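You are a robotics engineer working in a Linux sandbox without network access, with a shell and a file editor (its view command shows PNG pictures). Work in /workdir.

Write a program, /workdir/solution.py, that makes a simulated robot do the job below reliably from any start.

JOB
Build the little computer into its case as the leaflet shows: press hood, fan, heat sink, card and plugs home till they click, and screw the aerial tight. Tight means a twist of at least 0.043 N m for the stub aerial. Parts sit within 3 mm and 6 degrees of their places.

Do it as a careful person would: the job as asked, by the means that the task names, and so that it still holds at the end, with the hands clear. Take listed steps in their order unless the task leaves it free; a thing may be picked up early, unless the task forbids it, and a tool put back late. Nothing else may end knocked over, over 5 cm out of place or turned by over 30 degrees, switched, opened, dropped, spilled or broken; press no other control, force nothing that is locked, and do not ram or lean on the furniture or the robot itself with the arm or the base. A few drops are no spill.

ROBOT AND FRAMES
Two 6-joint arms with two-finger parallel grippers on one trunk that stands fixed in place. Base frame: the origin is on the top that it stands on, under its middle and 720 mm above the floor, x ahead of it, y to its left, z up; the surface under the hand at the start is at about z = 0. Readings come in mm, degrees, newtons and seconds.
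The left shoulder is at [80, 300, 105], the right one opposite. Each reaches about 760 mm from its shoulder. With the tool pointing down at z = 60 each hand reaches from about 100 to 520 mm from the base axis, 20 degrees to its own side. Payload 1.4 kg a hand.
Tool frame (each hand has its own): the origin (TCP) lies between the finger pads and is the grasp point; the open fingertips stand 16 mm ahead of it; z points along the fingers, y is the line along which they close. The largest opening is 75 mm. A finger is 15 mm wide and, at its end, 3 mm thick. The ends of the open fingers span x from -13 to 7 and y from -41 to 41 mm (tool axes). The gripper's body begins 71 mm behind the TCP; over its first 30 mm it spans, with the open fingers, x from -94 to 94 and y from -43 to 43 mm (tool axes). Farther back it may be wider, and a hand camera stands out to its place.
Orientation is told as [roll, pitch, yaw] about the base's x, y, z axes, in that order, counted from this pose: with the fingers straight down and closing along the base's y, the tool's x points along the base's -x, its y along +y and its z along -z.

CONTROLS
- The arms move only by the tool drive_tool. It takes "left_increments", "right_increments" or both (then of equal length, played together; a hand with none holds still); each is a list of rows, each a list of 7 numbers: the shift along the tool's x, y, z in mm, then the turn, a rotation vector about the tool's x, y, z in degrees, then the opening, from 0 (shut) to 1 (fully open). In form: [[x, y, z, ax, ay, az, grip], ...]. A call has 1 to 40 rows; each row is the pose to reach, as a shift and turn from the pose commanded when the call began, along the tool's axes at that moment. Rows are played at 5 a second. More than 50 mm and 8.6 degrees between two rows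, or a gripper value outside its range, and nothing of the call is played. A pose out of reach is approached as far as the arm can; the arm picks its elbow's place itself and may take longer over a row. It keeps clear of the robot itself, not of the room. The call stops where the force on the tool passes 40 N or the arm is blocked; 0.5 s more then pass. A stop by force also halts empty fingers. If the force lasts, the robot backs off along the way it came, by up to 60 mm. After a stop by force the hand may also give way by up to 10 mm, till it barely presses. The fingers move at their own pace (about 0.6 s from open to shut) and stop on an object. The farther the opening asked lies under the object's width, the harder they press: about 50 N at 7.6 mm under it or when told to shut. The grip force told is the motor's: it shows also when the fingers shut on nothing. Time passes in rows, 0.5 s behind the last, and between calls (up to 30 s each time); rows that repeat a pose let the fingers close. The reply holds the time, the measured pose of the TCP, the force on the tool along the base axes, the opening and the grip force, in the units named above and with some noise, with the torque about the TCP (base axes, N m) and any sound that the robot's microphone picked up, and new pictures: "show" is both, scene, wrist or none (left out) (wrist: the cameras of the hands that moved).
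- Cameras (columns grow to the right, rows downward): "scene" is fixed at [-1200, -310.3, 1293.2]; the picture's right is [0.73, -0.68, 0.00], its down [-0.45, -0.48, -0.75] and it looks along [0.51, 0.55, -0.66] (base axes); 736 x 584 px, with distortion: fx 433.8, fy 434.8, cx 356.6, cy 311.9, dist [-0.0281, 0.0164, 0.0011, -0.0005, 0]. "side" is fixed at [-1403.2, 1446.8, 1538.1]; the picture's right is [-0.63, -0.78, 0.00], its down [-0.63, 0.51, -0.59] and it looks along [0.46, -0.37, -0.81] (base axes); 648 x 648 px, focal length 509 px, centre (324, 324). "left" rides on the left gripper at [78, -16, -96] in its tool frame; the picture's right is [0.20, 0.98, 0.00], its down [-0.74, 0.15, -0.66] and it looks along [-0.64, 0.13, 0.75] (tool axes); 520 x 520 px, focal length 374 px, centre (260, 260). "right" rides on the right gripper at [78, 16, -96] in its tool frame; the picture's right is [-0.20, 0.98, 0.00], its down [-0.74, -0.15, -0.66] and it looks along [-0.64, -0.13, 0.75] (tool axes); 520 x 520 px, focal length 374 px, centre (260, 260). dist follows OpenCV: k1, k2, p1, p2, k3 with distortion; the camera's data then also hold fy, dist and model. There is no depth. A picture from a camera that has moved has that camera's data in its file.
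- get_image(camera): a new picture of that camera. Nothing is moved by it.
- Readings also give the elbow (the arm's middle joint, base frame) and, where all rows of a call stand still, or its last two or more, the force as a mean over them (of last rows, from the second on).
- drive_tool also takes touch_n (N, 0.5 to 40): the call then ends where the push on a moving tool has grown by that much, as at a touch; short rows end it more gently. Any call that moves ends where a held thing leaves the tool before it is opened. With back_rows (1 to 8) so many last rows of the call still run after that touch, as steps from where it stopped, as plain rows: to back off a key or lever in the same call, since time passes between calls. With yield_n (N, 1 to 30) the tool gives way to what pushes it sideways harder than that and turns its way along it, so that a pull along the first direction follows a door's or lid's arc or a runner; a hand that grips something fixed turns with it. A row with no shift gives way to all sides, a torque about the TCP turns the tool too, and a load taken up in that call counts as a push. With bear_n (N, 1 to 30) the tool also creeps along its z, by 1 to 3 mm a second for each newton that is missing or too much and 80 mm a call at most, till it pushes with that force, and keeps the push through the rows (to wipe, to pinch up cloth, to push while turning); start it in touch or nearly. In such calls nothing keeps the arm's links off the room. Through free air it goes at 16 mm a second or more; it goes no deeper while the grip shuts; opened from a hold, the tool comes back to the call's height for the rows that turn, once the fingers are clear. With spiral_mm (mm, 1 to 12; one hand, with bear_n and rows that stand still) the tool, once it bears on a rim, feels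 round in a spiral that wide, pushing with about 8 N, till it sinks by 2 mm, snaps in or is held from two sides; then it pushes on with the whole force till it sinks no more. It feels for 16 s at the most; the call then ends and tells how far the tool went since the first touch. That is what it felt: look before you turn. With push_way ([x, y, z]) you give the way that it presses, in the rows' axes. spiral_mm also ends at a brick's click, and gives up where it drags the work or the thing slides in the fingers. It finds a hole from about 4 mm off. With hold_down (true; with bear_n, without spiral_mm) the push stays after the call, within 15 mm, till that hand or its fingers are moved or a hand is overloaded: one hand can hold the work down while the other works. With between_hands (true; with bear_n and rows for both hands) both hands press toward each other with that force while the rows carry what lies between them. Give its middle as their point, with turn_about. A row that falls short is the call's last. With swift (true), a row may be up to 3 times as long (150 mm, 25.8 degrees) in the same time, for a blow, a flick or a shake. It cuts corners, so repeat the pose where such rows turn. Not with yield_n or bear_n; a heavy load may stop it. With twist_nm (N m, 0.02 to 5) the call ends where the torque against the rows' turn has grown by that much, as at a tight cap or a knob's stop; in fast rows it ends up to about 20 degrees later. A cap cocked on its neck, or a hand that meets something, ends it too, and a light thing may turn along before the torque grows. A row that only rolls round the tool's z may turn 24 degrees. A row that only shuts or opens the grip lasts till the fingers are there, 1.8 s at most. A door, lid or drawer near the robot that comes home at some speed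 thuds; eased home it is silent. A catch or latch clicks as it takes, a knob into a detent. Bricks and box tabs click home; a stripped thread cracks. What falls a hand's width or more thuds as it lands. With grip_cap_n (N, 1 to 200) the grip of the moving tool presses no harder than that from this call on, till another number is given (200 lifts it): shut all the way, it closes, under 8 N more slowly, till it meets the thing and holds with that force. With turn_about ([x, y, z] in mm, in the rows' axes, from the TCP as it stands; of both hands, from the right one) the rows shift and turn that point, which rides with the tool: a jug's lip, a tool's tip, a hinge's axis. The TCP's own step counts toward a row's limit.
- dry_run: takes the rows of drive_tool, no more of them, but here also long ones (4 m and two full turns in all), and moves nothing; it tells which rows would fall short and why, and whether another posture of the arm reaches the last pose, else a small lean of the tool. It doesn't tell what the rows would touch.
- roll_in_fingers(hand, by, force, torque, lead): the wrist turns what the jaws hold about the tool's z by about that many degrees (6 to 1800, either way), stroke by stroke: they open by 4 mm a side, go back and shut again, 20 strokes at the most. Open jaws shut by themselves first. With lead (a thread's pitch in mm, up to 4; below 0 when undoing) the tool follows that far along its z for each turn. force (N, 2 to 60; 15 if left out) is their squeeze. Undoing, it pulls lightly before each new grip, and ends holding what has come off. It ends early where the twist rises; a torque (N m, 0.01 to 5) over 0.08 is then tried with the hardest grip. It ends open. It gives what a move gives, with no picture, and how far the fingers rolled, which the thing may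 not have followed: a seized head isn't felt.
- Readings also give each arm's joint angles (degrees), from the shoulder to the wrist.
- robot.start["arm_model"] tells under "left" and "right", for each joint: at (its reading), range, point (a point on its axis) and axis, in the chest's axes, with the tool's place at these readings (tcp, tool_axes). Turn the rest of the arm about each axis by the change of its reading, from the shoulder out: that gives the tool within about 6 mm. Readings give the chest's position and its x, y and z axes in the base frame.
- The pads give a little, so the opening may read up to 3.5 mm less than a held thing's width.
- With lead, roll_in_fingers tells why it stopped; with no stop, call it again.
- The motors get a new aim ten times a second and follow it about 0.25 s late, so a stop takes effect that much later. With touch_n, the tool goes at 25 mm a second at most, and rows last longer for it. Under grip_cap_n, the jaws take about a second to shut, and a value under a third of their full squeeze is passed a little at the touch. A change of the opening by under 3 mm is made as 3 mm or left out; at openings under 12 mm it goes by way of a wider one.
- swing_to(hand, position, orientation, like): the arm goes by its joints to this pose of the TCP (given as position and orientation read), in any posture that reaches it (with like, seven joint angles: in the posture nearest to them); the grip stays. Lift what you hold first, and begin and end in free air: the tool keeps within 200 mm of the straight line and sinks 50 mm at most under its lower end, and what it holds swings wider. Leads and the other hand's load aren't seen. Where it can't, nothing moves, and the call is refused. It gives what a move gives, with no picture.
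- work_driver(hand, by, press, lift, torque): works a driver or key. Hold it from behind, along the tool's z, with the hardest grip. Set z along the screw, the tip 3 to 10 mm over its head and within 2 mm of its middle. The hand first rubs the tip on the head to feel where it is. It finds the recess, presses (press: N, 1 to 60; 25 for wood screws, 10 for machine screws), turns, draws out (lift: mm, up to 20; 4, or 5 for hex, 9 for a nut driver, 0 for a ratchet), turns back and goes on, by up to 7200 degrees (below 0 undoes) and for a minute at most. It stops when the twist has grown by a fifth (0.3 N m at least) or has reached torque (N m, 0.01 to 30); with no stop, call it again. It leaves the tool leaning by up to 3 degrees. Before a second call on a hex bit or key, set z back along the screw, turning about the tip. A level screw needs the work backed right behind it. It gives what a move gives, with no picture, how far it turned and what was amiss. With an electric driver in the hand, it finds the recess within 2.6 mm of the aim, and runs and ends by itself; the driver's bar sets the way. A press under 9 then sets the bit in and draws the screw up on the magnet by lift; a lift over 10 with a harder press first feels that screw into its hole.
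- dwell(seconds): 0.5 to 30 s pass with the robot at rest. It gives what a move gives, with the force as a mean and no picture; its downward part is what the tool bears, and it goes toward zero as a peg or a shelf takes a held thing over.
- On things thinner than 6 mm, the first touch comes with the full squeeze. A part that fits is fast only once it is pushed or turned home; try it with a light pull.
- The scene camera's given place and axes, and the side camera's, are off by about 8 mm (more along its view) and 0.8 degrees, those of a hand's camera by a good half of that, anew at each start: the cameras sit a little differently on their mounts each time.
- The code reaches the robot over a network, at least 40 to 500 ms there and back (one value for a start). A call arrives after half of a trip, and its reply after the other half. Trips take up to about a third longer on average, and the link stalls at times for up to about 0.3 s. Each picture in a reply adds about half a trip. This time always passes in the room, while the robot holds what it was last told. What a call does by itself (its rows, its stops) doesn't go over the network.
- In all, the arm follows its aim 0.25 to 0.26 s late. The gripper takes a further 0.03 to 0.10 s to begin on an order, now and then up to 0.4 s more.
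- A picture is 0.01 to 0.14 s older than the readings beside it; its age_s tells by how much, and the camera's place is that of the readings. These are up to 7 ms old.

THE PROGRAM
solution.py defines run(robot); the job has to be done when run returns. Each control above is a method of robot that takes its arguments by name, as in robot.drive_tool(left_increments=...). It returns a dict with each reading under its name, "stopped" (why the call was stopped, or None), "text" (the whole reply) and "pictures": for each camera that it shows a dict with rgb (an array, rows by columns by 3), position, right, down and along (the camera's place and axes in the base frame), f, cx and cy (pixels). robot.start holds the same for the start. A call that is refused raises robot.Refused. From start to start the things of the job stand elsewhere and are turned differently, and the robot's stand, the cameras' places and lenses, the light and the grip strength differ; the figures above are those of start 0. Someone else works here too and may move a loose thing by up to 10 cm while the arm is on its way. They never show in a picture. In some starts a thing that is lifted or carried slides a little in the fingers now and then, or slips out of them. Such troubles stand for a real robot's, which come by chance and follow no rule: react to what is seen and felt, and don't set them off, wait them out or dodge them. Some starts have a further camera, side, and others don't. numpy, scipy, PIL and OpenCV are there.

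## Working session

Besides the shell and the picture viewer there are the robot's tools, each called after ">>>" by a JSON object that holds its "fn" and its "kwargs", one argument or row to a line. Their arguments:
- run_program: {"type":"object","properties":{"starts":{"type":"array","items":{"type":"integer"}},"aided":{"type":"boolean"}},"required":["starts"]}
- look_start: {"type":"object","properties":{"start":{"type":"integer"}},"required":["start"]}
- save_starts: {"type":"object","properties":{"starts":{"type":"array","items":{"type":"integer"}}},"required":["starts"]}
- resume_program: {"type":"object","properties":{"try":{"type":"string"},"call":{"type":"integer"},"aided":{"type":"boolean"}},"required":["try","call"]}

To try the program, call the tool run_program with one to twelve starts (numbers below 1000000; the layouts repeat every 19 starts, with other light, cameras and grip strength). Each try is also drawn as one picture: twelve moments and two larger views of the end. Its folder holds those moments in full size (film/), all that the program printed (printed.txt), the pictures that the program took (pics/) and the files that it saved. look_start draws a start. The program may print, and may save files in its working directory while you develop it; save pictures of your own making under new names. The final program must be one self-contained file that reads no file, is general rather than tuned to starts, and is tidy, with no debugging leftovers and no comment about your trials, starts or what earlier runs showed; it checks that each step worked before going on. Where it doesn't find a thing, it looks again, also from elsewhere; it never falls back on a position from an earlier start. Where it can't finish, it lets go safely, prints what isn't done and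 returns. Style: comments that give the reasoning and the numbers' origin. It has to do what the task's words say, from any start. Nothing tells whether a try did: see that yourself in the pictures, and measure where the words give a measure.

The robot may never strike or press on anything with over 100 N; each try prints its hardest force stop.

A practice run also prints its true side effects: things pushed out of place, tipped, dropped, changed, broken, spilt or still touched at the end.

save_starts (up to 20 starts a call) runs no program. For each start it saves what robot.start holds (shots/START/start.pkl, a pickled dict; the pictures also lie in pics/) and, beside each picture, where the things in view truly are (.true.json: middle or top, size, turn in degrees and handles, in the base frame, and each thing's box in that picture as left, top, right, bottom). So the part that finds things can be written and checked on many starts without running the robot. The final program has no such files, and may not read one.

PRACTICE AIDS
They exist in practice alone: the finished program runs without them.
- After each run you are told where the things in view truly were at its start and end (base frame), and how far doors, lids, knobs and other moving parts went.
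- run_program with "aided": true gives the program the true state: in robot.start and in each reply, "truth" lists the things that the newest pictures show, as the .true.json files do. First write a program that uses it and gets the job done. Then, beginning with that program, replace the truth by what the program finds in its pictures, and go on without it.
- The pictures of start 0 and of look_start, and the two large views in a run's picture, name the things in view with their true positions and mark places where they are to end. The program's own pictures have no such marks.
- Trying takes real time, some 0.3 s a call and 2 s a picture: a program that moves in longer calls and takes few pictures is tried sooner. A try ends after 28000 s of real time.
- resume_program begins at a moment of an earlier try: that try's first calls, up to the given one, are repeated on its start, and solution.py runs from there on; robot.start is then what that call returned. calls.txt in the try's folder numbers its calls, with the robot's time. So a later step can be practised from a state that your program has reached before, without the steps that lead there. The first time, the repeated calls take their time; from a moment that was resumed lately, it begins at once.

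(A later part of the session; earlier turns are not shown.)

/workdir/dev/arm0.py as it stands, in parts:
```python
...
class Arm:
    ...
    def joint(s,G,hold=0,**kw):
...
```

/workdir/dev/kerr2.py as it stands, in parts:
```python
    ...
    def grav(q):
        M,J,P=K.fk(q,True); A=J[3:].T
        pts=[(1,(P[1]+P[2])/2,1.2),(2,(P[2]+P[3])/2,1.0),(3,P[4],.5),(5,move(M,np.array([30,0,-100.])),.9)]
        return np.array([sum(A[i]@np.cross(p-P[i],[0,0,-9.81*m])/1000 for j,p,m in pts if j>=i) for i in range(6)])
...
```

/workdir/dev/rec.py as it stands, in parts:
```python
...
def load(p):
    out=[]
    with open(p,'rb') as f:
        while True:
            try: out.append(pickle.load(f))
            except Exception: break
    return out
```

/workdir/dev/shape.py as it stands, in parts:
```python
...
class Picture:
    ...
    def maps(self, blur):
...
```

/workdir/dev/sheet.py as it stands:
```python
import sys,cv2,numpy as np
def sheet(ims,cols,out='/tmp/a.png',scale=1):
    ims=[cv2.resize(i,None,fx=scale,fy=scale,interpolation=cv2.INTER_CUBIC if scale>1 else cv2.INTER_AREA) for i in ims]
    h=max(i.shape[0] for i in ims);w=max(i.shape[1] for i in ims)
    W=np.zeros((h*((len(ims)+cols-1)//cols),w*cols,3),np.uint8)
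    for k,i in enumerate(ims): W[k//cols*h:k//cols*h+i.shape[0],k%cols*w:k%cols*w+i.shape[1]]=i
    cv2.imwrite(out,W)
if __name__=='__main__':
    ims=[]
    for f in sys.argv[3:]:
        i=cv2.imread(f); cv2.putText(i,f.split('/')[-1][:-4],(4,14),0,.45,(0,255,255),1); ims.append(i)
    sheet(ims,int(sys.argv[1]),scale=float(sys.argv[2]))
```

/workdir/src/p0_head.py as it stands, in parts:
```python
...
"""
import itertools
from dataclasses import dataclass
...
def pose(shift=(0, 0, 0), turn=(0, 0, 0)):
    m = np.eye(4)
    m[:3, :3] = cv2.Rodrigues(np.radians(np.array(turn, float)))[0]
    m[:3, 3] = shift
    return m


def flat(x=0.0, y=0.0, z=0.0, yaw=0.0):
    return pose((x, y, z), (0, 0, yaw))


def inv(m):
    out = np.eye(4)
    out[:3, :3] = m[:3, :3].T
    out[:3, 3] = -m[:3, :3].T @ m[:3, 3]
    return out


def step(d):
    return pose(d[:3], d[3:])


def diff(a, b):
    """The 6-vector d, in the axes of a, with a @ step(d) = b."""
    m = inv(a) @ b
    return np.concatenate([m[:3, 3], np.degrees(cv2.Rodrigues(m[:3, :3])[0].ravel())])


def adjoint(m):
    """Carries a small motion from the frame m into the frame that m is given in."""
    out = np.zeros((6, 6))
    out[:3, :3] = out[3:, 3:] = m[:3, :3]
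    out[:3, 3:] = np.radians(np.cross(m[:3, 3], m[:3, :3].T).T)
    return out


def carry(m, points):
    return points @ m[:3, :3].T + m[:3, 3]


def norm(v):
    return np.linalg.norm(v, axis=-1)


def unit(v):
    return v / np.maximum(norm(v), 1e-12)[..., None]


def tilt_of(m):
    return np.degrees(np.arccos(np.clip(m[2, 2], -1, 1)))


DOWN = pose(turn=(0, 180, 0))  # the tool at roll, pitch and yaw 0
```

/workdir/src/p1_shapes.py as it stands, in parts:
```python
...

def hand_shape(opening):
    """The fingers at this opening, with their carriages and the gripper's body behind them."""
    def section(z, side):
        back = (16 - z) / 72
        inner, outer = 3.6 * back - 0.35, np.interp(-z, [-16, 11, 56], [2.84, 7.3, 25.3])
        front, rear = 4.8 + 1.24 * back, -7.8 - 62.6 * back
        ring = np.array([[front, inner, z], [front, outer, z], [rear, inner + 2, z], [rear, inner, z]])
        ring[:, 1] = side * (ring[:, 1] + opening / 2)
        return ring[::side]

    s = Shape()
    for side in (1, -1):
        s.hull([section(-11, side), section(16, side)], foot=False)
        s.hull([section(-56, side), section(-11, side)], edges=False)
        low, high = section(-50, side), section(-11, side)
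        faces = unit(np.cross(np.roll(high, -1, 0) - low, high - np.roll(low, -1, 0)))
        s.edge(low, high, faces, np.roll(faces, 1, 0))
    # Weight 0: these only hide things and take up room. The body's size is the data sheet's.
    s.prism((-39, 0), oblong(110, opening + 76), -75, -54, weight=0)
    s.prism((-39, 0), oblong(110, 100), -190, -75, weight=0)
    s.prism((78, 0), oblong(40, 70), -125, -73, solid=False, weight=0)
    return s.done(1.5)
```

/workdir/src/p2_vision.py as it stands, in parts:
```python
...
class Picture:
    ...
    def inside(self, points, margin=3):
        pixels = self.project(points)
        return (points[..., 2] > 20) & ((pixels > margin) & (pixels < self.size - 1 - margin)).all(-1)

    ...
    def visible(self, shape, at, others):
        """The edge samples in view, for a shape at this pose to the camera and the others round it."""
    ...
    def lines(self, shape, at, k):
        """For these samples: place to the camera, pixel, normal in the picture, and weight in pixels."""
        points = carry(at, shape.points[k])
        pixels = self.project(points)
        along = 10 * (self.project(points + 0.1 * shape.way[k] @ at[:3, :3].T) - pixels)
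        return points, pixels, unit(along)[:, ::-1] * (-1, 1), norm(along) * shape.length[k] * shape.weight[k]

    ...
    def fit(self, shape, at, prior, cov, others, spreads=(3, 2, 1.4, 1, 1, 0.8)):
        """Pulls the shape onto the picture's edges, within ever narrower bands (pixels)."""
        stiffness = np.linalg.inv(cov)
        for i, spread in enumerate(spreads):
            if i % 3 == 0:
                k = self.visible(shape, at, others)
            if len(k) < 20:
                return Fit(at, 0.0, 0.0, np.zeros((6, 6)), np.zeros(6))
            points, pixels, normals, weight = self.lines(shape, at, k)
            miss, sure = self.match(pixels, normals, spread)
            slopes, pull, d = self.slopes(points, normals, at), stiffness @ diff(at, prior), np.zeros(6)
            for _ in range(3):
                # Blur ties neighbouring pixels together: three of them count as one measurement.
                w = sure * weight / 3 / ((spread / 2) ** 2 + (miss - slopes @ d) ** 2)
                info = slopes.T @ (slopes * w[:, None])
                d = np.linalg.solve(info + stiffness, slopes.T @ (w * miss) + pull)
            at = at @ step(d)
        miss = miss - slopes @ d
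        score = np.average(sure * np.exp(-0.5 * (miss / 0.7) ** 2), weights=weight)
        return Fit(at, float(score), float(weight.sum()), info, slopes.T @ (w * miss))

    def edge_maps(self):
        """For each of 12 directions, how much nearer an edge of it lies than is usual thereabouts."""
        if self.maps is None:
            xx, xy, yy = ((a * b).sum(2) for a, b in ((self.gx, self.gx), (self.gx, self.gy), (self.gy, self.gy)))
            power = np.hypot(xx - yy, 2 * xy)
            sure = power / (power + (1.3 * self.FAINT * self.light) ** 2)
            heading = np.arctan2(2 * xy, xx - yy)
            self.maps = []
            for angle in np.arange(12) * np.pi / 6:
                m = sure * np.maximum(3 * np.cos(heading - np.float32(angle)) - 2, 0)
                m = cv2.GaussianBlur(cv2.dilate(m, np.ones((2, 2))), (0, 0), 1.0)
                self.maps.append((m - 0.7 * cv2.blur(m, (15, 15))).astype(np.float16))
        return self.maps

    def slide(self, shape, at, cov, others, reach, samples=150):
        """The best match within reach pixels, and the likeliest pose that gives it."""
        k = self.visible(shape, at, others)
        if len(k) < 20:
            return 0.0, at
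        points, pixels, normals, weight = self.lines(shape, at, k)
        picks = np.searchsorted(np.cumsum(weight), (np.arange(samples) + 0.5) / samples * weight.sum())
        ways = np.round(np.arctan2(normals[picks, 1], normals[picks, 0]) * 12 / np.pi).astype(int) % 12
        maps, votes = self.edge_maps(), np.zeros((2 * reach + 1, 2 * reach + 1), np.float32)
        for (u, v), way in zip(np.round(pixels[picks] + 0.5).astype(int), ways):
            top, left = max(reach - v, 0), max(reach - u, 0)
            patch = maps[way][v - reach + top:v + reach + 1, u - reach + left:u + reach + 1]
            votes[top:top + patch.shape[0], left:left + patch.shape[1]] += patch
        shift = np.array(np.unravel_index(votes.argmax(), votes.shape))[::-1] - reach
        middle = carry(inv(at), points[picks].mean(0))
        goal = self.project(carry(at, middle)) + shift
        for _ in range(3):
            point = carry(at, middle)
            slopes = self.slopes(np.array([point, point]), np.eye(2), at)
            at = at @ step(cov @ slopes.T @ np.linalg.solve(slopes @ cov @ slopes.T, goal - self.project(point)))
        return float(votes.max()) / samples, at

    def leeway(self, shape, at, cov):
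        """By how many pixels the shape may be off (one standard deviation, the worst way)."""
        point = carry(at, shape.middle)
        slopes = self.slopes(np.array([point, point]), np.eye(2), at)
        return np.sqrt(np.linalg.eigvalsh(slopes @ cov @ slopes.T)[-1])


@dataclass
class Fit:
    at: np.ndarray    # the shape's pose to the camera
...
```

```bash
cd /workdir/dev; for x in 30 0 -35; do echo "== $x"; sed -e "s/np.array(\[30,0,-100.\])/np.array([$x,0,-100.])/" -e "s/for mode in (.*):/for mode in ('off+sag+bl+base',):/" kerr2.py > /tmp/k3.py; PYTHONPATH=. python /tmp/k3.py | grep -v "g range"; done
```

```text
== 30
== 0
== -35Traceback (most recent call last):
  File "/tmp/k3.py", line 1, in <module>
    from ba import *
  File "/workdir/dev/ba.py", line 1, in <module>
    from m1 import *
  File "/workdir/dev/m1.py", line 2, in <module>
    from crops import *
  File "/workdir/dev/crops.py", line 1, in <module>
    import sys,cv2,glob,numpy as np
ModuleNotFoundError: No module named 'cv2'
Traceback (most recent call last):
  File "/tmp/k3.py", line 1, in <module>
    from ba import *
  File "/workdir/dev/ba.py", line 1, in <module>
    from m1 import *
  File "/workdir/dev/m1.py", line 2, in <module>
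    from crops import *
  File "/workdir/dev/crops.py", line 1, in <module>
    import sys,cv2,glob,numpy as np
ModuleNotFoundError: No module named 'cv2'
Traceback (most recent call last):
  File "/tmp/k3.py", line 1, in <module>
    from ba import *
  File "/workdir/dev/ba.py", line 1, in <module>
    from m1 import *
  File "/workdir/dev/m1.py", line 2, in <module>
    from crops import *
  File "/workdir/dev/crops.py", line 1, in <module>
    import sys,cv2,glob,numpy as np
ModuleNotFoundError: No module named 'cv2'
```

```bash
cd /workdir/dev; echo $PYTHONPATH; for x in 30 0 -35; do echo "== $x"; sed -e "s/np.array(\[30,0,-100.\])/np.array([$x,0,-100.])/" -e "s/for mode in (.*):/for mode in ('off+sag+bl+base',):/" kerr2.py > k3.py; python k3.py | grep -v "g range"; done; rm k3.py
```

```text
== 30
004 left off+sag+bl+base rms [0.61 0.5  0.55 0.19 0.23 0.16]
   dq [-0.62  0.38  0.75  0.85 -0.43  3.32] mount [ 0.56  3.91 -2.19  0.06  0.39  0.11] sag [ 0.    0.03 -0.05  0.63  0.7  -0.02] bl [-0.13 -0.01 -0.02 -0.05 -0.12 -0.07] base [ 4.52  4.02 -1.87  0.09 -0.91 -0.49]
004 right off+sag+bl+base rms [0.39 0.49 0.68 0.48 0.38 0.23]
   dq [ 0.07 -0.47  0.31 -0.36  1.15  2.16] mount [ 0.93  1.72  1.33  0.43 -0.4  -0.29] sag [-0.    0.11  0.01  0.65  0.66  0.19] bl [-0.15 -0.05 -0.   -0.08 -0.08 -0.14] base [ 1.27 -0.75 -2.19 -0.07 -0.8   0.16]
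005 left off+sag+bl+base rms [0.4  0.45 0.33 0.07 0.1  0.11]
   dq [-0.64 -0.1   0.61  0.94  0.09  1.63] mount [  4.49  -1.32 -12.22   0.23   0.05  -0.37] sag [-0.    0.05  0.06  0.55  0.34 -0.15] bl [-0.12  0.01  0.    0.04 -0.06 -0.06] base [ 5.17  1.55 -0.57  0.17 -0.39 -0.66]
== 0
004 left off+sag+bl+base rms [0.6  0.5  0.54 0.19 0.23 0.16]
   dq [-0.62  0.37  0.81  0.86 -0.43  3.33] mount [ 0.54  3.76 -1.67 -0.07  0.36  0.09] sag [ 0.    0.03 -0.06  0.69  0.78 -0.02] bl [-0.13 -0.01 -0.   -0.04 -0.12 -0.06] base [ 4.52  3.99 -1.74  0.09 -0.91 -0.49]
004 right off+sag+bl+base rms [0.4  0.5  0.63 0.47 0.37 0.22]
   dq [ 0.08 -0.54  0.15 -0.37  1.16  2.17] mount [ 0.93  1.53  1.89  0.3  -0.38 -0.28] sag [-0.    0.11  0.05  0.68  0.8   0.11] bl [-0.15 -0.04  0.01 -0.07 -0.08 -0.14] base [ 1.28 -0.72 -2.   -0.07 -0.78  0.17]
005 left off+sag+bl+base rms [0.34 0.43 0.3  0.06 0.09 0.12]
   dq [-0.66 -0.19  0.45  0.92  0.09  1.62] mount [  4.49  -1.41 -11.92   0.15   0.04  -0.38] sag [-0.    0.06  0.09  0.57  0.27 -0.1 ] bl [-0.13 -0.    0.    0.03 -0.07 -0.07] base [ 5.11  1.39 -0.49  0.15 -0.38 -0.66]
== -35
004 left off+sag+bl+base rms [0.59 0.49 0.52 0.19 0.23 0.15]
   dq [-0.61  0.41  0.89  0.84 -0.42  3.34] mount [ 0.49  3.7  -1.1  -0.27  0.31  0.05] sag [-0.    0.02 -0.08  0.72  0.85 -0.01] bl [-0.14 -0.    0.   -0.03 -0.11 -0.06] base [ 4.52  3.96 -1.63  0.08 -0.9  -0.49]
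004 right off+sag+bl+base rms [0.4  0.46 0.6  0.48 0.37 0.21]
   dq [ 0.08 -0.56  0.03 -0.34  1.17  2.18] mount [ 0.96  1.38  2.62  0.09 -0.34 -0.24] sag [-0.    0.11  0.07  0.67  1.33  0.02] bl [-0.16 -0.02  0.03 -0.06 -0.07 -0.15] base [ 1.31 -0.65 -1.84 -0.07 -0.78  0.17]
005 left off+sag+bl+base rms [0.3  0.43 0.29 0.06 0.08 0.12]
   dq [-0.67 -0.25  0.33  0.93  0.13  1.61] mount [  4.51  -1.39 -11.69   0.08   0.03  -0.38] sag [ 0.    0.07  0.11  0.57  0.22 -0.02] bl [-0.14 -0.02  0.    0.01 -0.09 -0.08] base [ 4.97  1.07 -0.53  0.1  -0.36 -0.65]
```

```bash
cd /workdir/src; python - <<'E'
s=open('p2_vision.py').read()
a=s.index('    def leeway(self'); b=s.index('@dataclass\nclass Fit')
s=s[:a]+'''    def search(self, shape, at, cov, others, keep=2):
        """Fits a shape that may be further off than fit reaches: up to 2.5 deviations of cov."""
        points = carry(at, shape.sparse)
        points = points[self.inside(points)]
        if len(points) < 5:
            return NO_FIT
        root = np.linalg.cholesky(cov)
        moves = np.stack([self.slopes(points, np.tile(way, (len(points), 1)), at) @ root for way in np.eye(2)], 1)
        reach = int(np.clip(3 * np.linalg.norm(moves.mean(0), 2), 4, 70))
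        # Sliding covers any shift in the picture. What is left over (mostly turn and size)
        # is tried in steps of 2.5 pixels, along the two ways in which it is largest.
        _, sizes, ways = np.linalg.svd((moves - moves.mean(0)).reshape(-1, 6) / np.sqrt(len(points)), False)
        counts = np.minimum(np.floor(sizes[:2] + 0.2), (5, 2))
        grids = [np.arange(-n, n + 1) * 2.5 / max(size, 1) for n, size in zip(counts, sizes)]
        k = self.visible(shape, at, others)
        slid = [self.slide(shape, at @ step(root @ (np.array(mix) @ ways[:2])), cov, k, reach)
                for mix in itertools.product(*grids)]
        slid.sort(key=lambda found: -found[0])
        fits = [self.fit(shape, start, at, cov, others, (4, 3, 2, 2, 1.4, 1, 1, 0.8)) for _, start in slid[:keep]]
        return max(fits, key=lambda fit: fit.score)


'''+s[b:]+'''

NO_FIT = Fit(np.eye(4), 0.0, 0.0, np.zeros((6, 6)), np.zeros(6))
'''
s=s.replace('''return Fit(at, 0.0, 0.0, np.zeros((6, 6)), np.zeros(6))
            points''','''return NO_FIT
            points''')
s=s.replace('''    def slide(self, shape, at, cov, others, reach, samples=150):
        """The best match within reach pixels, and the likeliest pose that gives it."""
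        k = self.visible(shape, at, others)
''','''    def slide(self, shape, at, cov, k, reach, samples=150):
        """The best match of the edge samples k within reach pixels, and the likeliest pose that gives it."""
        k = k[self.inside(carry(at, shape.points[k]))]
''')
s=s.replace('.astype(np.float16))',')').replace('self.maps.append((m - 0.7 * cv2.blur(m, (15, 15)))','self.maps.append(m - 0.7 * cv2.blur(m, (15, 15))')
open('p2_vision.py','w').write(s)
s=open('p1_shapes.py').read()
s=s.replace('def hand_shape(opening):','@functools.lru_cache(40)\ndef hand_shape(opening):')
open('p1_shapes.py','w').write(s)
s=open('p0_head.py').read()
s=s.replace('import itertools','import functools\nimport itertools')
open('p0_head.py','w').write(s)
E
grep -n "maps.append" p2_vision.py
cat > p3_arm.py <<'E'


# ---------------------------------------------------------------------------------------------
# An arm as its motors read it.

class Arm:
    JOINTS = [0, 1, 3, 4, 5, 6]  # the third of the seven that are listed does not move
    # Friction stops each joint this far short of its aim. The amount repeats well, so a joint
    # that always arrives from the same side, aimed that much beyond, lands within 0.1 degrees.
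    LAG = np.array([0.38, 0.95, 0.75, 0.58, 0.75, 0.6])
    # The sides to arrive from: those of a hand that sinks; the first and fifth cancel sideways.
    ARRIVE = np.array([1, 1, 1, -1, 1, 1])
    RUN_UP = np.array([0.7, 1.1, 1.1, 1.1, 1.0, 0.9])  # longer than a joint's jerk as it breaks loose

    def __init__(self, robot, side):
        self.robot, self.side = robot, side
        model, chest = robot.start["arm_model"][side], robot.start["chest position"]
        self.zero = np.array(model["at"])[self.JOINTS]
        self.points = np.array(model["point"])[self.JOINTS] + chest
        self.axes = unit(np.array(model["axis"])[self.JOINTS])
        self.limits = np.array(model["range"], float)[self.JOINTS].T
        # Leaning back further or folding tighter, the arm would meet its own stand.
        self.limits[0, 1], self.limits[1, 2] = -38, 148
        self.tool_at_zero = frame(np.transpose(model["tool_axes"]), np.add(model["tcp"], chest))
        self.read(robot.start)
        self.aim, self.grip = self.tool, self.opening / WIDEST

    def chain(self, joints):
        """The tool's pose, and a point and the axis of each joint."""
        m, points, axes = np.eye(4), [], []
        for point, axis, angle in zip(self.points, self.axes, joints - self.zero):
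            points.append(carry(m, point))
            axes.append(m[:3, :3] @ axis)
            link = pose(turn=axis * angle)
            link[:3, 3] = point - link[:3, :3] @ point
            m = m @ link
        return m @ self.tool_at_zero, np.array(points), np.array(axes)

    def forward(self, joints):
        return self.chain(joints)[0]

    def solve(self, goal, seed=None, margin=None):
        """Joint angles for a pose, or None. With a margin they keep so far inside their
        limits, and the tool leans as much as that needs."""
        if seed is None:
            reach = goal[:2, 3] - self.points[0, :2]
            bearing, yaw = np.degrees(np.arctan2([reach[1], -goal[0, 1]], [reach[0], goal[1, 1]]))
            seed = np.array([bearing, 0, 0, 0, 0, wrap(bearing - yaw)]) * self.axes[0, 2] + (0, 20, 90, 70, 90, 0)
        joints, weights = np.array(seed, float), np.array([1, 1, 1, 0.5, 0.5, 0.5])
        for _ in range(25):
            tool, points, axes = self.chain(joints)
            error = weights * (np.kron(np.eye(2), tool[:3, :3]) @ diff(tool, goal))
            slopes = weights[:, None] * np.c_[np.radians(np.cross(axes, tool[:3, 3] - points)), axes].T
            move = np.linalg.solve(slopes.T @ slopes + 0.002 * np.eye(6), slopes.T @ error)
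            move *= 25 / max(np.abs(move).max(), 25)
            if margin is not None:
                allowed = np.clip(joints + move, self.limits[0] + margin, self.limits[1] - margin) - joints
                held = 1e4 * (np.abs(allowed - move) > 1e-6)
                move = np.linalg.solve(slopes.T @ slopes + np.diag(0.002 + held), slopes.T @ error + held * allowed)
                move *= 25 / max(np.abs(move).max(), 25)
            joints += move
            if np.abs(move).max() < 0.01:
                return joints if norm(error[:3]) < (0.1 if margin is None else 5) else None
        return None

    def slack(self, joints):
        """How far the joints stay from their limits, their lag allowed for."""
        return -np.inf if joints is None else (np.minimum(joints - self.limits[0], self.limits[1] - joints) - self.LAG).min()

    def read(self, reply):
        self.reply = reply
        roll, pitch, yaw = reply[self.side + "_orientation"]
        turned = flat(yaw=yaw) @ pose(turn=(0, pitch, 0)) @ pose(turn=(roll, 0, 0))
        self.tool = pose(reply[self.side + "_position"]) @ turned @ DOWN
        listed = np.array(reply[self.side + "_joint angles"])[self.JOINTS]
        solved = self.solve(self.tool, listed)  # the pose is told more finely than the angles
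        self.joints = listed if solved is None else solved
        self.opening = reply[self.side + "_opening"]

    def aimed(self):
        joints = self.solve(self.aim, self.joints)
        return self.joints if joints is None else joints

    def drive(self, poses, grip=None, **options):
        """Plays the poses as rows; tells whether all were played. Rows count from the pose last
        commanded, which is not told, so it is kept in aim, and guessed anew after any stop."""
        self.grip = self.grip if grip is None else float(np.clip(grip, 0, 1))
        show = options.pop("show", "none")
        for first in range(0, len(poses), 40):
            part = poses[first:first + 40]
            rows = [diff(self.aim, goal).tolist() + [self.grip] for goal in part]
            options["show"] = show if first + 40 >= len(poses) else "none"
            self.read(self.robot.drive_tool(**{self.side + "_increments": rows}, **options))
            if self.reply["stopped"] or "out of reach" in self.reply["text"]:
                self.aim = self.tool
                return False
            self.aim = part[-1]
        return True

    def between(self, start, end, stride):
        """Evenly spaced joint angles from start to end, that move the tool by at most stride mm
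        and 8.2 degrees each (a row may have 50 and 8.6)."""
        count = 1
        while True:
            way = np.linspace(start, end, count + 1)
            tools = [self.forward(joints) for joints in way]
            steps = np.array([diff(a, b) for a, b in zip(tools, tools[1:])])
            excess = max(norm(steps[:, :3]).max() / stride, norm(steps[:, 3:]).max() / 8.2)
            if excess <= 1:
                return list(way[1:])
            count = max(count + 1, int(count * excess))

    def follow(self, way, **options):
        """Plays joint angles through free air. Where the joints end, less the lag that their
        last motion leaves, shows what was really commanded: aim is corrected by most of that."""
        expected = self.joints
        for joints in way:
            expected = np.clip(expected, joints - self.LAG, joints + self.LAG)
        if not self.drive([self.forward(joints) for joints in way], **options):
            return False
        self.aim = self.forward(way[-1] + 0.8 * (self.joints - expected))
        return True

    def run_up(self, joints):
        return joints - self.ARRIVE * (self.LAG + self.RUN_UP)

    def landing(self, joints):
        """The rows that take the arm from its run-up to these joint angles."""
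        return [self.run_up(joints)] * 2 + [joints + self.ARRIVE * (self.LAG - left * self.RUN_UP) for left in (0.85, 0.4, 0, 0)]


# ---------------------------------------------------------------------------------------------
# What is known: a tree of frames with one covariance over all of them (an error-state Kalman
# filter). A part hangs from the table, a hand or another part; a camera from its hand.

class Belief:
    # What a joint's gear gives under the hand's weight, in degrees for each mm of its lever.
    SAG = np.array([0, 0.0009, 0.0009, 0.006, 0.006, 0])
    BIAS = np.array([1.2, 1.2, 1.2, 1.5, 1.5, 2.5])  # the readings' lasting errors
    STRAY = np.array([0.12, 0.12, 0.12, 0.2, 0.2, 0.2])  # and those that change with the posture
    FLOOR = np.array([0.12, 0.12, 0.15, 0.12, 0.12, 0.1])  # no fit is better than the shapes are

    def __init__(self, arms):
        self.arms, self.slots, self.cov = arms, {}, np.zeros((0, 0))
        self.parent, self.local, self.errors, self.posture = {}, {}, {}, {}
        for side, arm in arms.items():
            self.put(side + " foot", "table", pose(arm.points[0]), (4, 4, 2, 0.5, 0.5, 0.5))
            camera = arm.robot.start["pictures"][side]
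            mount = inv(arm.tool) @ frame(np.c_[camera["right"], camera["down"], camera["along"]], camera["position"])
            self.put(side + " eye", side, mount, (2.5, 2.5, 5.5, 0.35, 0.35, 0.35))
            for kind, spread in (("bias", self.BIAS), ("stray", self.STRAY)):
                self.renew((side, kind), spread)
                self.errors[side, kind] = np.zeros(6)
            self.posture[side] = arm.joints

    def renew(self, key, spread):
        if key not in self.slots:
            self.slots[key] = slice(len(self.cov), len(self.cov) + 6)
            self.cov = np.pad(self.cov, (0, 6))
        self.cov[self.slots[key]] = self.cov[:, self.slots[key]] = 0
        self.loosen(key, spread)

    def loosen(self, key, spread):
        """Adds doubt: six standard deviations, or a covariance."""
        self.cov[self.slots[key], self.slots[key]] += np.diag(np.square(spread)) if np.ndim(spread) == 1 else spread

    def put(self, name, parent, local, spread):
        self.parent[name], self.local[name] = parent, local
        self.renew(name, spread)

    def attach(self, name, parent):
        """Hangs a frame from another parent, where it is."""
        local, slopes = self.relative(parent, name)
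        change = np.eye(len(self.cov))
        change[self.slots[name]] = slopes
        self.parent[name], self.local[name], self.cov = parent, local, change @ self.cov @ change.T

    def offsets(self, side, joints):
        tool, points, axes = self.arms[side].chain(joints)
        levers = (np.cross(carry(tool, np.array([-35, 0, -100])) - points, (0, 0, -1)) * axes).sum(1)
        return self.errors[side, "bias"] + self.errors[side, "stray"] + self.SAG * levers

    def stand(self, side):
        return self.local[side + " foot"] @ pose(-self.arms[side].points[0])

    def tool_at(self, side, joints):
        """Where the tool truly is when the joints read so."""
        return self.stand(side) @ self.arms[side].forward(joints + self.offsets(side, joints))

    def joints_for(self, side, goal, seed=None, margin=None):
        """What the joints must read for the tool to be truly at the goal, or None."""
        arm, goal = self.arms[side], inv(self.stand(side)) @ goal
        joints = arm.solve(goal, seed)
        if margin is None:
            return None if joints is None else joints - self.offsets(side, joints)
        near = seed if joints is None else joints
        return arm.solve(goal @ inv(arm.forward(near + self.offsets(side, near))) @ arm.forward(near), seed, margin)

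    def where(self, name):
        if name == "table":
            return np.eye(4)
        if name in self.arms:
            return self.tool_at(name, self.arms[name].joints)
        return self.where(self.parent[name]) @ self.local[name]

    def slopes(self, name):
        """How the frame moves, in the table's axes, with each number of the state."""
        if name == "table":
            return np.zeros((6, len(self.cov)))
        if name in self.arms:
            out, (_, points, axes) = self.slopes(name + " foot"), self.arms[name].chain(self.arms[name].joints)
            out[:, self.slots[name, "bias"]] = out[:, self.slots[name, "stray"]] = np.c_[np.radians(np.cross(points, axes)), axes].T
        else:
            out = self.slopes(self.parent[name])
            out[:, self.slots[name]] = adjoint(self.where(name))
        return out

    def relative(self, a, b):
        """The pose of b in a, and how it moves with the state."""
        at = self.where(b)
        return inv(self.where(a)) @ at, adjoint(inv(at)) @ (self.slopes(b) - self.slopes(a))

    def moved(self, side):
        """The passing errors fade over some 40 degrees of motion, and new ones come."""
        joints, key = self.arms[side].joints, (side, "stray")
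        kept = np.exp(-norm(joints - self.posture[side]) / 40 - 0.02)
        self.errors[key] *= kept
        self.cov[self.slots[key]] *= kept
        self.cov[:, self.slots[key]] *= kept
        self.loosen(key, self.STRAY * np.sqrt(1 - kept ** 2))
        self.posture[side] = joints

    def learn(self, eye, name, fit):
        at, slopes = self.relative(eye, name)
        soften = np.linalg.inv(np.eye(6) + fit.info * self.FLOOR ** 2)
        info, evidence = soften @ fit.info, soften @ (fit.info @ diff(at, fit.at) + fit.pull)
        gain = self.cov @ slopes.T @ np.linalg.inv(np.eye(6) + info @ slopes @ self.cov @ slopes.T)
        change = gain @ evidence
        self.cov -= gain @ info @ slopes @ self.cov
        self.cov = (self.cov + self.cov.T) / 2
        for key, slot in self.slots.items():
            if key in self.local:
                self.local[key] = self.local[key] @ step(change[slot])
            else:
                self.errors[key] += change[slot]
E
python - <<'E'
s=open('/workdir/src/p0_head.py').read()
s=s.replace('''def flat(x''','''def frame(axes, origin):
    """A pose from axes (as columns) that were told with rounding."""
    u, _, v = np.linalg.svd(axes)
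    m = pose(origin)
    m[:3, :3] = u @ v
    return m


def flat(x''').replace('''def tilt_of(m):''','''def wrap(angle):
    return (angle + 180) % 360 - 180


def tilt_of(m):''')+'WIDEST = 75.0  # the opening at grip 1\n'
open('/workdir/src/p0_head.py','w').write(s)
E
cat > /workdir/dev/build.py <<'E'
import glob
src=''.join(open(f).read() for f in sorted(glob.glob('/workdir/src/p*.py')))
open('/workdir/dev/main.py','w').write(src)
E
cd ../dev; python build.py; cat > /tmp/t3.py <<'E'
import sys,time,pickle; sys.path.insert(0,'/workdir/dev')
from main import *
np.set_printoptions(precision=2,suppress=True,linewidth=170)
class R: pass
E=[]
for s in range(20):
    r=R(); r.start=pickle.load(open(f'/workdir/shots/{s}/start.pkl','rb'))
    arms={h:Arm(r,h) for h in('left','right')}; B=Belief(arms)
    for h in arms:
        t=time.time(); pic=Picture(r.start['pictures'][h]); at,J=B.relative(h+' eye',h); m0=B.local[h+' eye']
        f=pic.search(hand_shape(arms[h].opening),at,J@B.cov@J.T,[]); B.learn(h+' eye',h,f)
        E.append(diff(m0,B.local[h+' eye'])); print(s,h,round(f.score,2),E[-1],round(time.time()-t,2))
print(np.mean(E,0),np.std(E,0))
a=arms['left']; t=time.time()
for yaw in range(-150,100,30):
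  for h in arms:
    G=flat(300,100 if h=='left' else -100,60,yaw if h=='left' else -yaw)@DOWN; q=B.joints_for(h,G); print(yaw,q,diff(G,B.tool_at(h,q)), B.joints_for(h,flat(z=120)@G,q,4))
print(time.time()-t)
E
python /tmp/t3.py
```

```text
103:                self.maps.append(m - 0.7 * cv2.blur(m, (15, 15)))
0 left 0.72 [ 4.81 -0.84  1.58 -0.55 -0.84  0.48] 0.14
0 right 0.62 [ 1.44 -0.7   4.89 -0.32 -0.01  0.32] 0.12
1 left 0.66 [ 3.41 -4.54 -0.84 -0.09  0.15 -0.14] 0.11
1 right 0.69 [-1.84  0.8  -0.23  0.18 -0.15  0.43] 0.1
2 left 0.67 [-0.53 -3.33  5.01  0.2   0.43 -0.43] 0.11
2 right 0.71 [ 1.74 -0.15  3.3  -0.03 -0.49  0.61] 0.12
3 left 0.67 [ 0.13 -3.26  2.66 -0.15 -0.52 -0.28] 0.11
3 right 0.5 [ 8.46 -3.62 -1.27 -0.91 -1.75  1.06] 0.11
4 left 0.65 [ 3.35  3.56  2.31 -0.01 -0.54 -0.34] 0.11
4 right 0.58 [ 0.14 -2.45  7.35  0.57 -0.43  0.76] 0.11
5 left 0.62 [-2.88 -2.38  8.03 -0.02  0.07 -0.46] 0.12
5 right 0.63 [ 2.28 -3.21  4.47  0.15  0.55 -0.06] 0.12
6 left 0.67 [ 4.65 -0.71 -6.81  0.27 -0.18  0.25] 0.11
6 right 0.72 [ 1.42 -2.6   2.72  0.16 -0.15  0.16] 0.11
7 left 0.7 [ 2.73  3.38  0.35 -0.34 -0.32  0.32] 0.1
7 right 0.73 [ 1.83  2.6   5.94  0.21 -0.71  0.11] 0.11
8 left 0.74 [ 4.41 -1.82 -9.83  0.14  0.04 -0.41] 0.12
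8 right 0.68 [2.26 0.15 0.48 0.18 0.02 0.43] 0.12
9 left 0.73 [ 0.58 -1.54  0.36 -0.17  0.11 -0.4 ] 0.11
9 right 0.69 [-2.52  0.28  7.54 -0.3   1.01 -0.64] 0.1
10 left 0.69 [ 1.02 -2.63  7.55  0.18  0.01 -0.28] 0.11
10 right 0.64 [ 1.63  1.13 -7.63  0.32 -0.21  0.27] 0.11
11 left 0.68 [ 2.83 -0.98 -6.47  0.24  0.18 -0.22] 0.11
11 right 0.61 [ 0.54 -6.83 -5.06 -0.5   0.19  0.14] 0.11
12 left 0.77 [ 2.15 -0.71  4.08 -0.33  0.06  0.  ] 0.1
12 right 0.61 [ 1.95  0.43  4.37 -0.01 -0.64  0.34] 0.1
13 left 0.64 [ 5.76 -1.56  4.68  0.35 -0.16 -0.  ] 0.11
13 right 0.55 [ 1.37 -2.47  5.63 -0.15 -0.25  0.06] 0.11
14 left 0.66 [-2.66  0.36 -9.64 -0.27 -0.1   0.36] 0.11
14 right 0.65 [-0.74 -0.33 -5.17  0.29 -0.38  0.39] 0.11
15 left 0.63 [-2.78 -2.1   6.43 -0.13  0.09  0.49] 0.1
15 right 0.73 [-1.13  1.03  1.23  0.06 -0.17  0.55] 0.11
16 left 0.68 [ 3.13  2.08 -4.01 -0.26  0.05 -0.51] 0.11
16 right 0.57 [ 2.46  3.19 -7.74 -0.27 -0.17  0.3 ] 0.11
17 left 0.72 [ 0.22  1.24 -7.4   0.24 -0.82 -0.54] 0.12
17 right 0.67 [ 4.42 -0.75  1.98  0.17  0.15  0.5 ] 0.11
18 left 0.68 [ 0.98 -2.72  0.33 -0.01 -0.56 -0.11] 0.12
18 right 0.63 [-2.03 -0.04  6.28  0.14  1.02 -0.35] 0.11
19 left 0.69 [ 3.81 -4.17 -1.71  0.32 -0.12  0.15] 0.11
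19 right 0.56 [ 3.9   3.23  1.14 -0.17 -0.29 -0.02] 0.12
[ 1.57 -0.82  0.67 -0.02 -0.15  0.08] [2.5  2.34 5.13 0.29 0.48 0.4 ]
-150 [  47.72    7.71  110.73   61.08   90.05 -102.28] [-0.01 -0.04  0.01  0.01 -0.    0.  ] [  48.03    3.49   88.3    84.     90.62 -102.06]
-150 [  47.71    7.74  110.7    61.08   90.05 -102.29] [-0.01  0.04  0.01 -0.01 -0.   -0.  ] [  48.02    3.51   88.27   84.     90.62 -102.07]
-120 [ 47.52  12.49 105.    62.04  90.05 -72.47] [ 0.01 -0.04  0.01  0.01  0.    0.  ] [ 47.89   7.83  83.17  84.    90.74 -72.29]
-120 [ 47.51  12.51 104.99  62.04  90.05 -72.48] [ 0.01  0.04  0.01 -0.01  0.   -0.  ] [ 47.87   7.83  83.15  84.    90.74 -72.31]
-90 [ 45.47  16.58  99.77  63.2   90.04 -44.52] [ 0.03 -0.03  0.    0.01  0.01  0.  ] [ 45.8   11.31  78.63  84.    90.67 -44.42]
-90 [ 45.46  16.58  99.78  63.19  90.03 -44.53] [ 0.03  0.03  0.   -0.01  0.01 -0.  ] [ 45.79  11.31  78.63  84.    90.66 -44.43]
-60 [ 42.26  19.08  96.43  64.05  90.01 -17.73] [ 0.03 -0.01  0.    0.    0.01  0.  ] [ 42.42  13.32  75.79  84.    90.33 -17.7 ]
-60 [ 42.26  19.07  96.45  64.03  90.01 -17.74] [ 0.03  0.01  0.   -0.    0.01 -0.  ] [ 42.42  13.31  75.81  84.    90.33 -17.71]
-30 [38.59 19.47 95.9  64.19 89.99  8.6 ] [ 0.04  0.01  0.   -0.    0.01 -0.  ] [38.51 13.63 75.35 84.   89.83  8.58]
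-30 [38.6  19.45 95.93 64.17 89.99  8.6 ] [ 0.04 -0.01  0.    0.    0.01  0.  ] [38.51 13.61 75.37 84.   89.83  8.59]
0 [35.14 17.66 98.34 63.55 89.96 35.15] [ 0.03  0.02  0.   -0.    0.01 -0.  ] [34.85 12.19 77.41 84.   89.41 35.08]
0 [35.16 17.64 98.37 63.53 89.96 35.16] [ 0.03 -0.02  0.    0.    0.01  0.  ] [34.87 12.17 77.43 84.   89.41 35.09]
30 [ 32.6   14.04 103.06  62.45  89.95  62.61] [ 0.02  0.03  0.01 -0.01  0.   -0.  ] [32.24  9.17 81.47 84.   89.25 62.46]
30 [ 32.63  14.03 103.08  62.43  89.95  62.64] [ 0.02 -0.03  0.01  0.01  0.    0.  ] [32.27  9.16 81.48 84.   89.26 62.49]
60 [ 31.69   9.38 108.78  61.37  89.94  91.7 ] [-0.    0.04  0.01 -0.01 -0.   -0.  ] [31.36  5.03 86.54 84.   89.32 91.5 ]
60 [ 31.73   9.37 108.79  61.36  89.94  91.74] [-0.   -0.04  0.01  0.01 -0.    0.  ] [31.4   5.03 86.53 84.   89.32 91.53]
90 [ 33.01   4.79 114.02  60.7   89.95 123.02] [-0.02  0.03  0.01 -0.01 -0.01 -0.  ] [ 30.29   1.94  90.57  84.    86.1  114.  ]
90 [ 33.05   4.8  114.    60.69  89.95 123.05] [-0.02 -0.03  0.01  0.01 -0.01  0.  ] [ 30.32   1.95  90.55  84.    86.09 114.  ]
0.06288504600524902
```

```bash
cd /workdir/dev; cat > viz.py <<'E'
import sys; sys.path.insert(0,'/workdir/dev')
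from main import *
from sheet import sheet
np.set_printoptions(precision=2,suppress=True,linewidth=190)
COLS=[(0,255,255),(255,0,255),(0,255,0),(0,0,255),(255,255,0),(255,128,0),(255,255,255)]*3
def draw(pic,items,scale=2,pad=14,box=None,gain=1.5,text='',size=None):
    """items: (shape, at, others)"""
    uvs=[pic.lines(s,at,pic.visible(s,at,o))[1] for s,at,o in items]
    al=np.concatenate(uvs+[np.zeros((0,2))])
    if box is None and len(al):
        lo=np.maximum(al.min(0).astype(int)-pad,0); hi=np.minimum(al.max(0).astype(int)+pad,520)
    else:
        box=box or (0,0,520,520); lo,hi=np.array(box[:2]),np.array(box[2:])
    if size: scale=min(size/max(hi-lo),6)
    im=pic.rgb[lo[1]:hi[1],lo[0]:hi[0],::-1]
    im=cv2.resize((255*(im/255.)**(1/gain)).astype(np.uint8),None,fx=scale,fy=scale,interpolation=cv2.INTER_CUBIC)
    for uv,col in zip(uvs,COLS):
        for u,v in np.round((uv-lo+.5)*scale-.5).astype(int):
            if u>=0 and v>=0: im[v:v+1+(scale>3),u:u+1+(scale>3)]=col
    im=np.ascontiguousarray(im[::-1,::-1])
    for i,t in enumerate(text.split('\n')):
        cv2.putText(im,t,(3,14+15*i),0,.45,(0,0,0),3); cv2.putText(im,t,(3,14+15*i),0,.45,(255,255,255),1)
    return im
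E
cat > /tmp/t3.py <<'E'
import sys,time,pickle; sys.path.insert(0,'/workdir/dev')
from viz import *
class R: pass
ims=[]
for s,h in ((3,'right'),(0,'left'),(9,'right'),(13,'right')):
    r=R(); r.start=pickle.load(open(f'/workdir/shots/{s}/start.pkl','rb'))
    arms={h:Arm(r,h) for h in('left','right')}; B=Belief(arms)
    pic=Picture(r.start['pictures'][h]); at,J=B.relative(h+' eye',h); S=hand_shape(arms[h].opening)
    f=pic.search(S,at,J@B.cov@J.T,[]); print(np.sqrt(np.diag(np.linalg.inv(f.info))))
    ims.append(draw(pic,[(S,f.at,[])],1.6,box=(0,170,520,480),gain=2.2))
sheet(ims,2)
E
python /tmp/t3.py
```

```text
[0.04 0.03 0.09 0.04 0.06 0.06]
[0.03 0.03 0.07 0.03 0.05 0.05]
[0.03 0.02 0.07 0.03 0.05 0.04]
[0.03 0.03 0.07 0.03 0.06 0.05]
```

View /tmp/a.png

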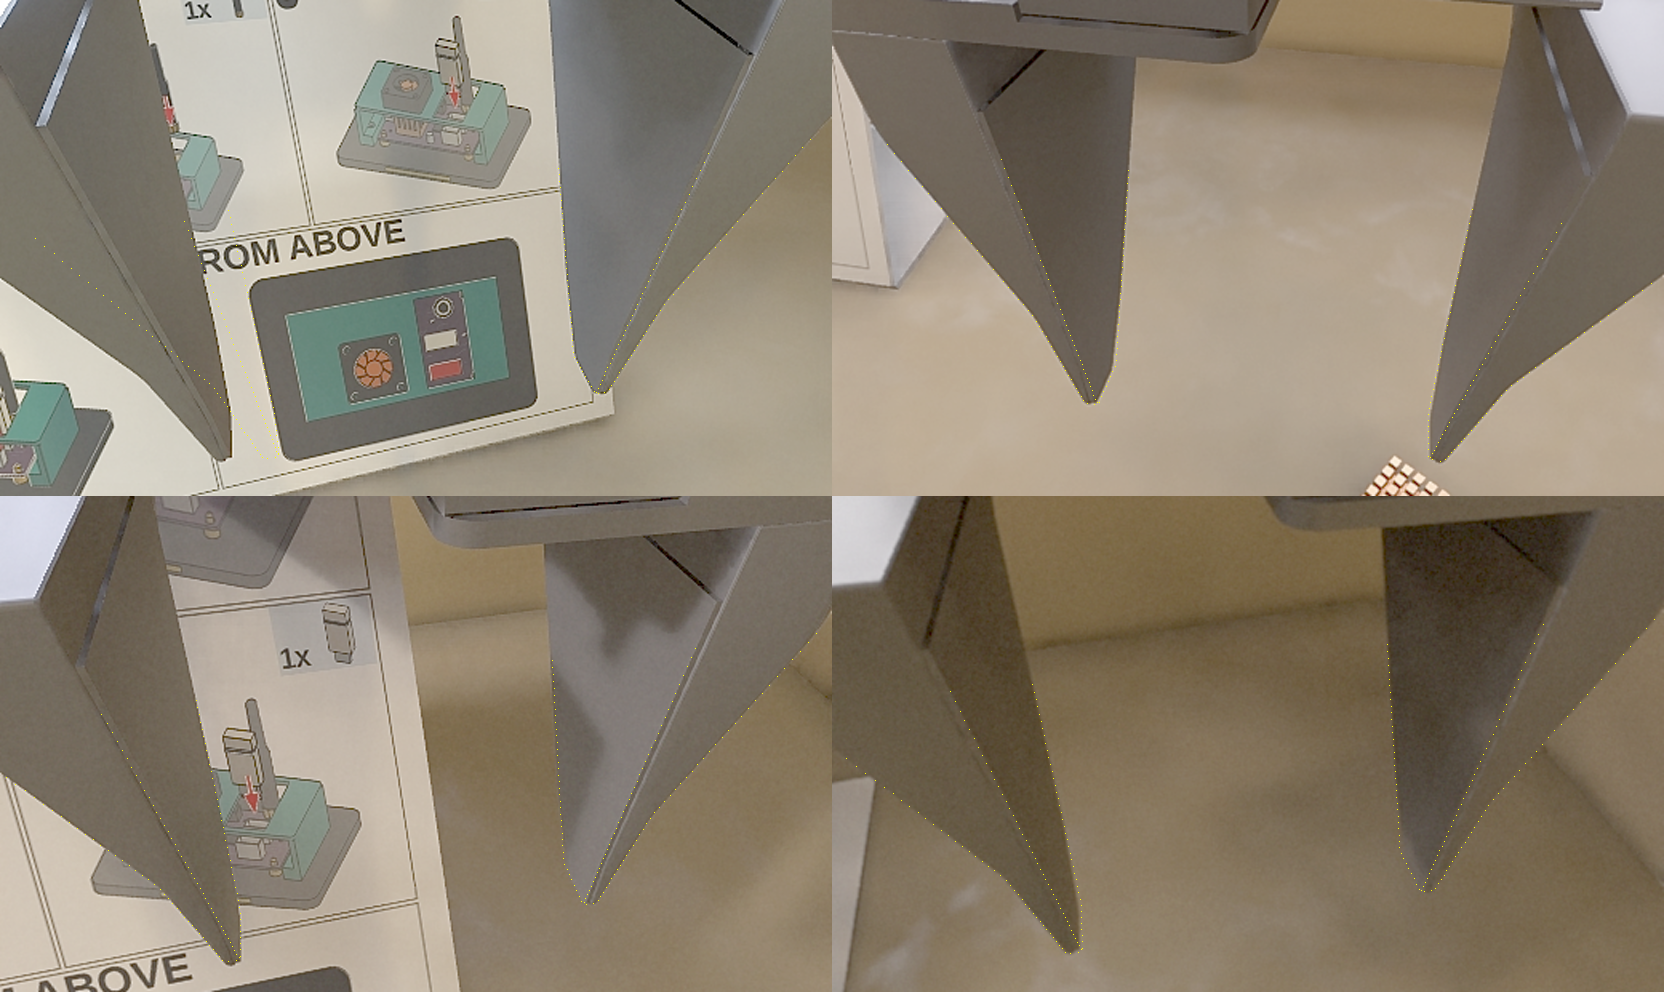

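```bash
cd /workdir/src; python - <<'E'
s=open('p2_vision.py').read()
a=s.index('        # Sliding covers any shift'); b=s.index('@dataclass\nclass Fit')
s=s[:a]+'''        # Sliding covers any shift in the picture. What is left over (mostly turn and size) is
        # tried in steps of 2.5 pixels or more, along the two ways in which it is largest.
        _, sizes, ways = np.linalg.svd((moves - moves.mean(0)).reshape(-1, 6) / np.sqrt(len(points)), False)
        counts = np.minimum(np.floor(sizes[:2] + 0.2), (5, 2))
        strides = 2.5 / np.maximum(counts + 0.5, 1)
        k = self.visible(shape, at, others)
        slid = [self.slide(shape, at @ step(root @ ((mix * strides) @ ways[:2])), cov, k, reach)
                for mix in itertools.product(*(np.arange(-n, n + 1) for n in counts))]
        slid.sort(key=lambda found: -found[0])
        widest = max(3.0, 2.5 * sizes[2], *(strides * sizes[:2]))
        spreads = np.geomspace(widest, 0.8, 4 + round(3 * np.log(widest)))
        return max((self.fit(shape, start, at, cov, others, spreads) for _, start in slid[:keep]), key=lambda fit: fit.score)


'''+s[b:]
s=s.replace('def search(self, shape, at, cov, others, keep=2)','def search(self, shape, at, cov, others, keep=3)')
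open('p2_vision.py','w').write(s)
s=open('p3_arm.py').read()
s=s.replace('''    FLOOR = np.array([0.12, 0.12, 0.15, 0.12, 0.12, 0.1])  # no fit is better than the shapes are
''','')
s=s.replace('''    def learn(self, eye, name, fit):
''','''    def learn(self, eye, name, fit, floor):
        """Takes in a fit. No fit is better than the shape's sizes are: floor is its least error."""
''').replace('self.FLOOR ** 2','np.square(floor)')
open('p3_arm.py','w').write(s)
E
cd ../dev; python build.py; cat > /tmp/t3.py <<'E'
import sys,time,pickle; sys.path.insert(0,'/workdir/dev')
from main import *
np.set_printoptions(precision=2,suppress=True,linewidth=170)
class R: pass
E=[];Q=[]
t=time.time()
for s in range(20):
    r=R(); r.start=pickle.load(open(f'/workdir/shots/{s}/start.pkl','rb'))
    arms={h:Arm(r,h) for h in('left','right')}; B=Belief(arms)
    for h in arms:
        pic=Picture(r.start['pictures'][h]); at,J=B.relative(h+' eye',h); m0=B.local[h+' eye']
        f=pic.search(hand_shape(arms[h].opening),at,J@B.cov@J.T,[]); B.learn(h+' eye',h,f,(.3,.3,.3,.5,.5,.5))
        E.append(diff(m0,B.local[h+' eye'])); Q.append(f.score)
print(np.mean(E,0),np.std(E,0),np.array(Q),time.time()-t)
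E
python /tmp/t3.py
```

```text
[ 1.22 -0.77  1.07  0.03 -0.03  0.04] [1.95 2.21 5.52 0.12 0.17 0.13] [0.72 0.62 0.66 0.69 0.67 0.71 0.66 0.7  0.65 0.58 0.64 0.63 0.67 0.72 0.72 0.72 0.74 0.68 0.73 0.69 0.69 0.64 0.68 0.61 0.77 0.61 0.64 0.55 0.66 0.65 0.63 0.73 0.68
 0.57 0.72 0.68 0.68 0.63 0.69 0.56] 6.976800203323364
```

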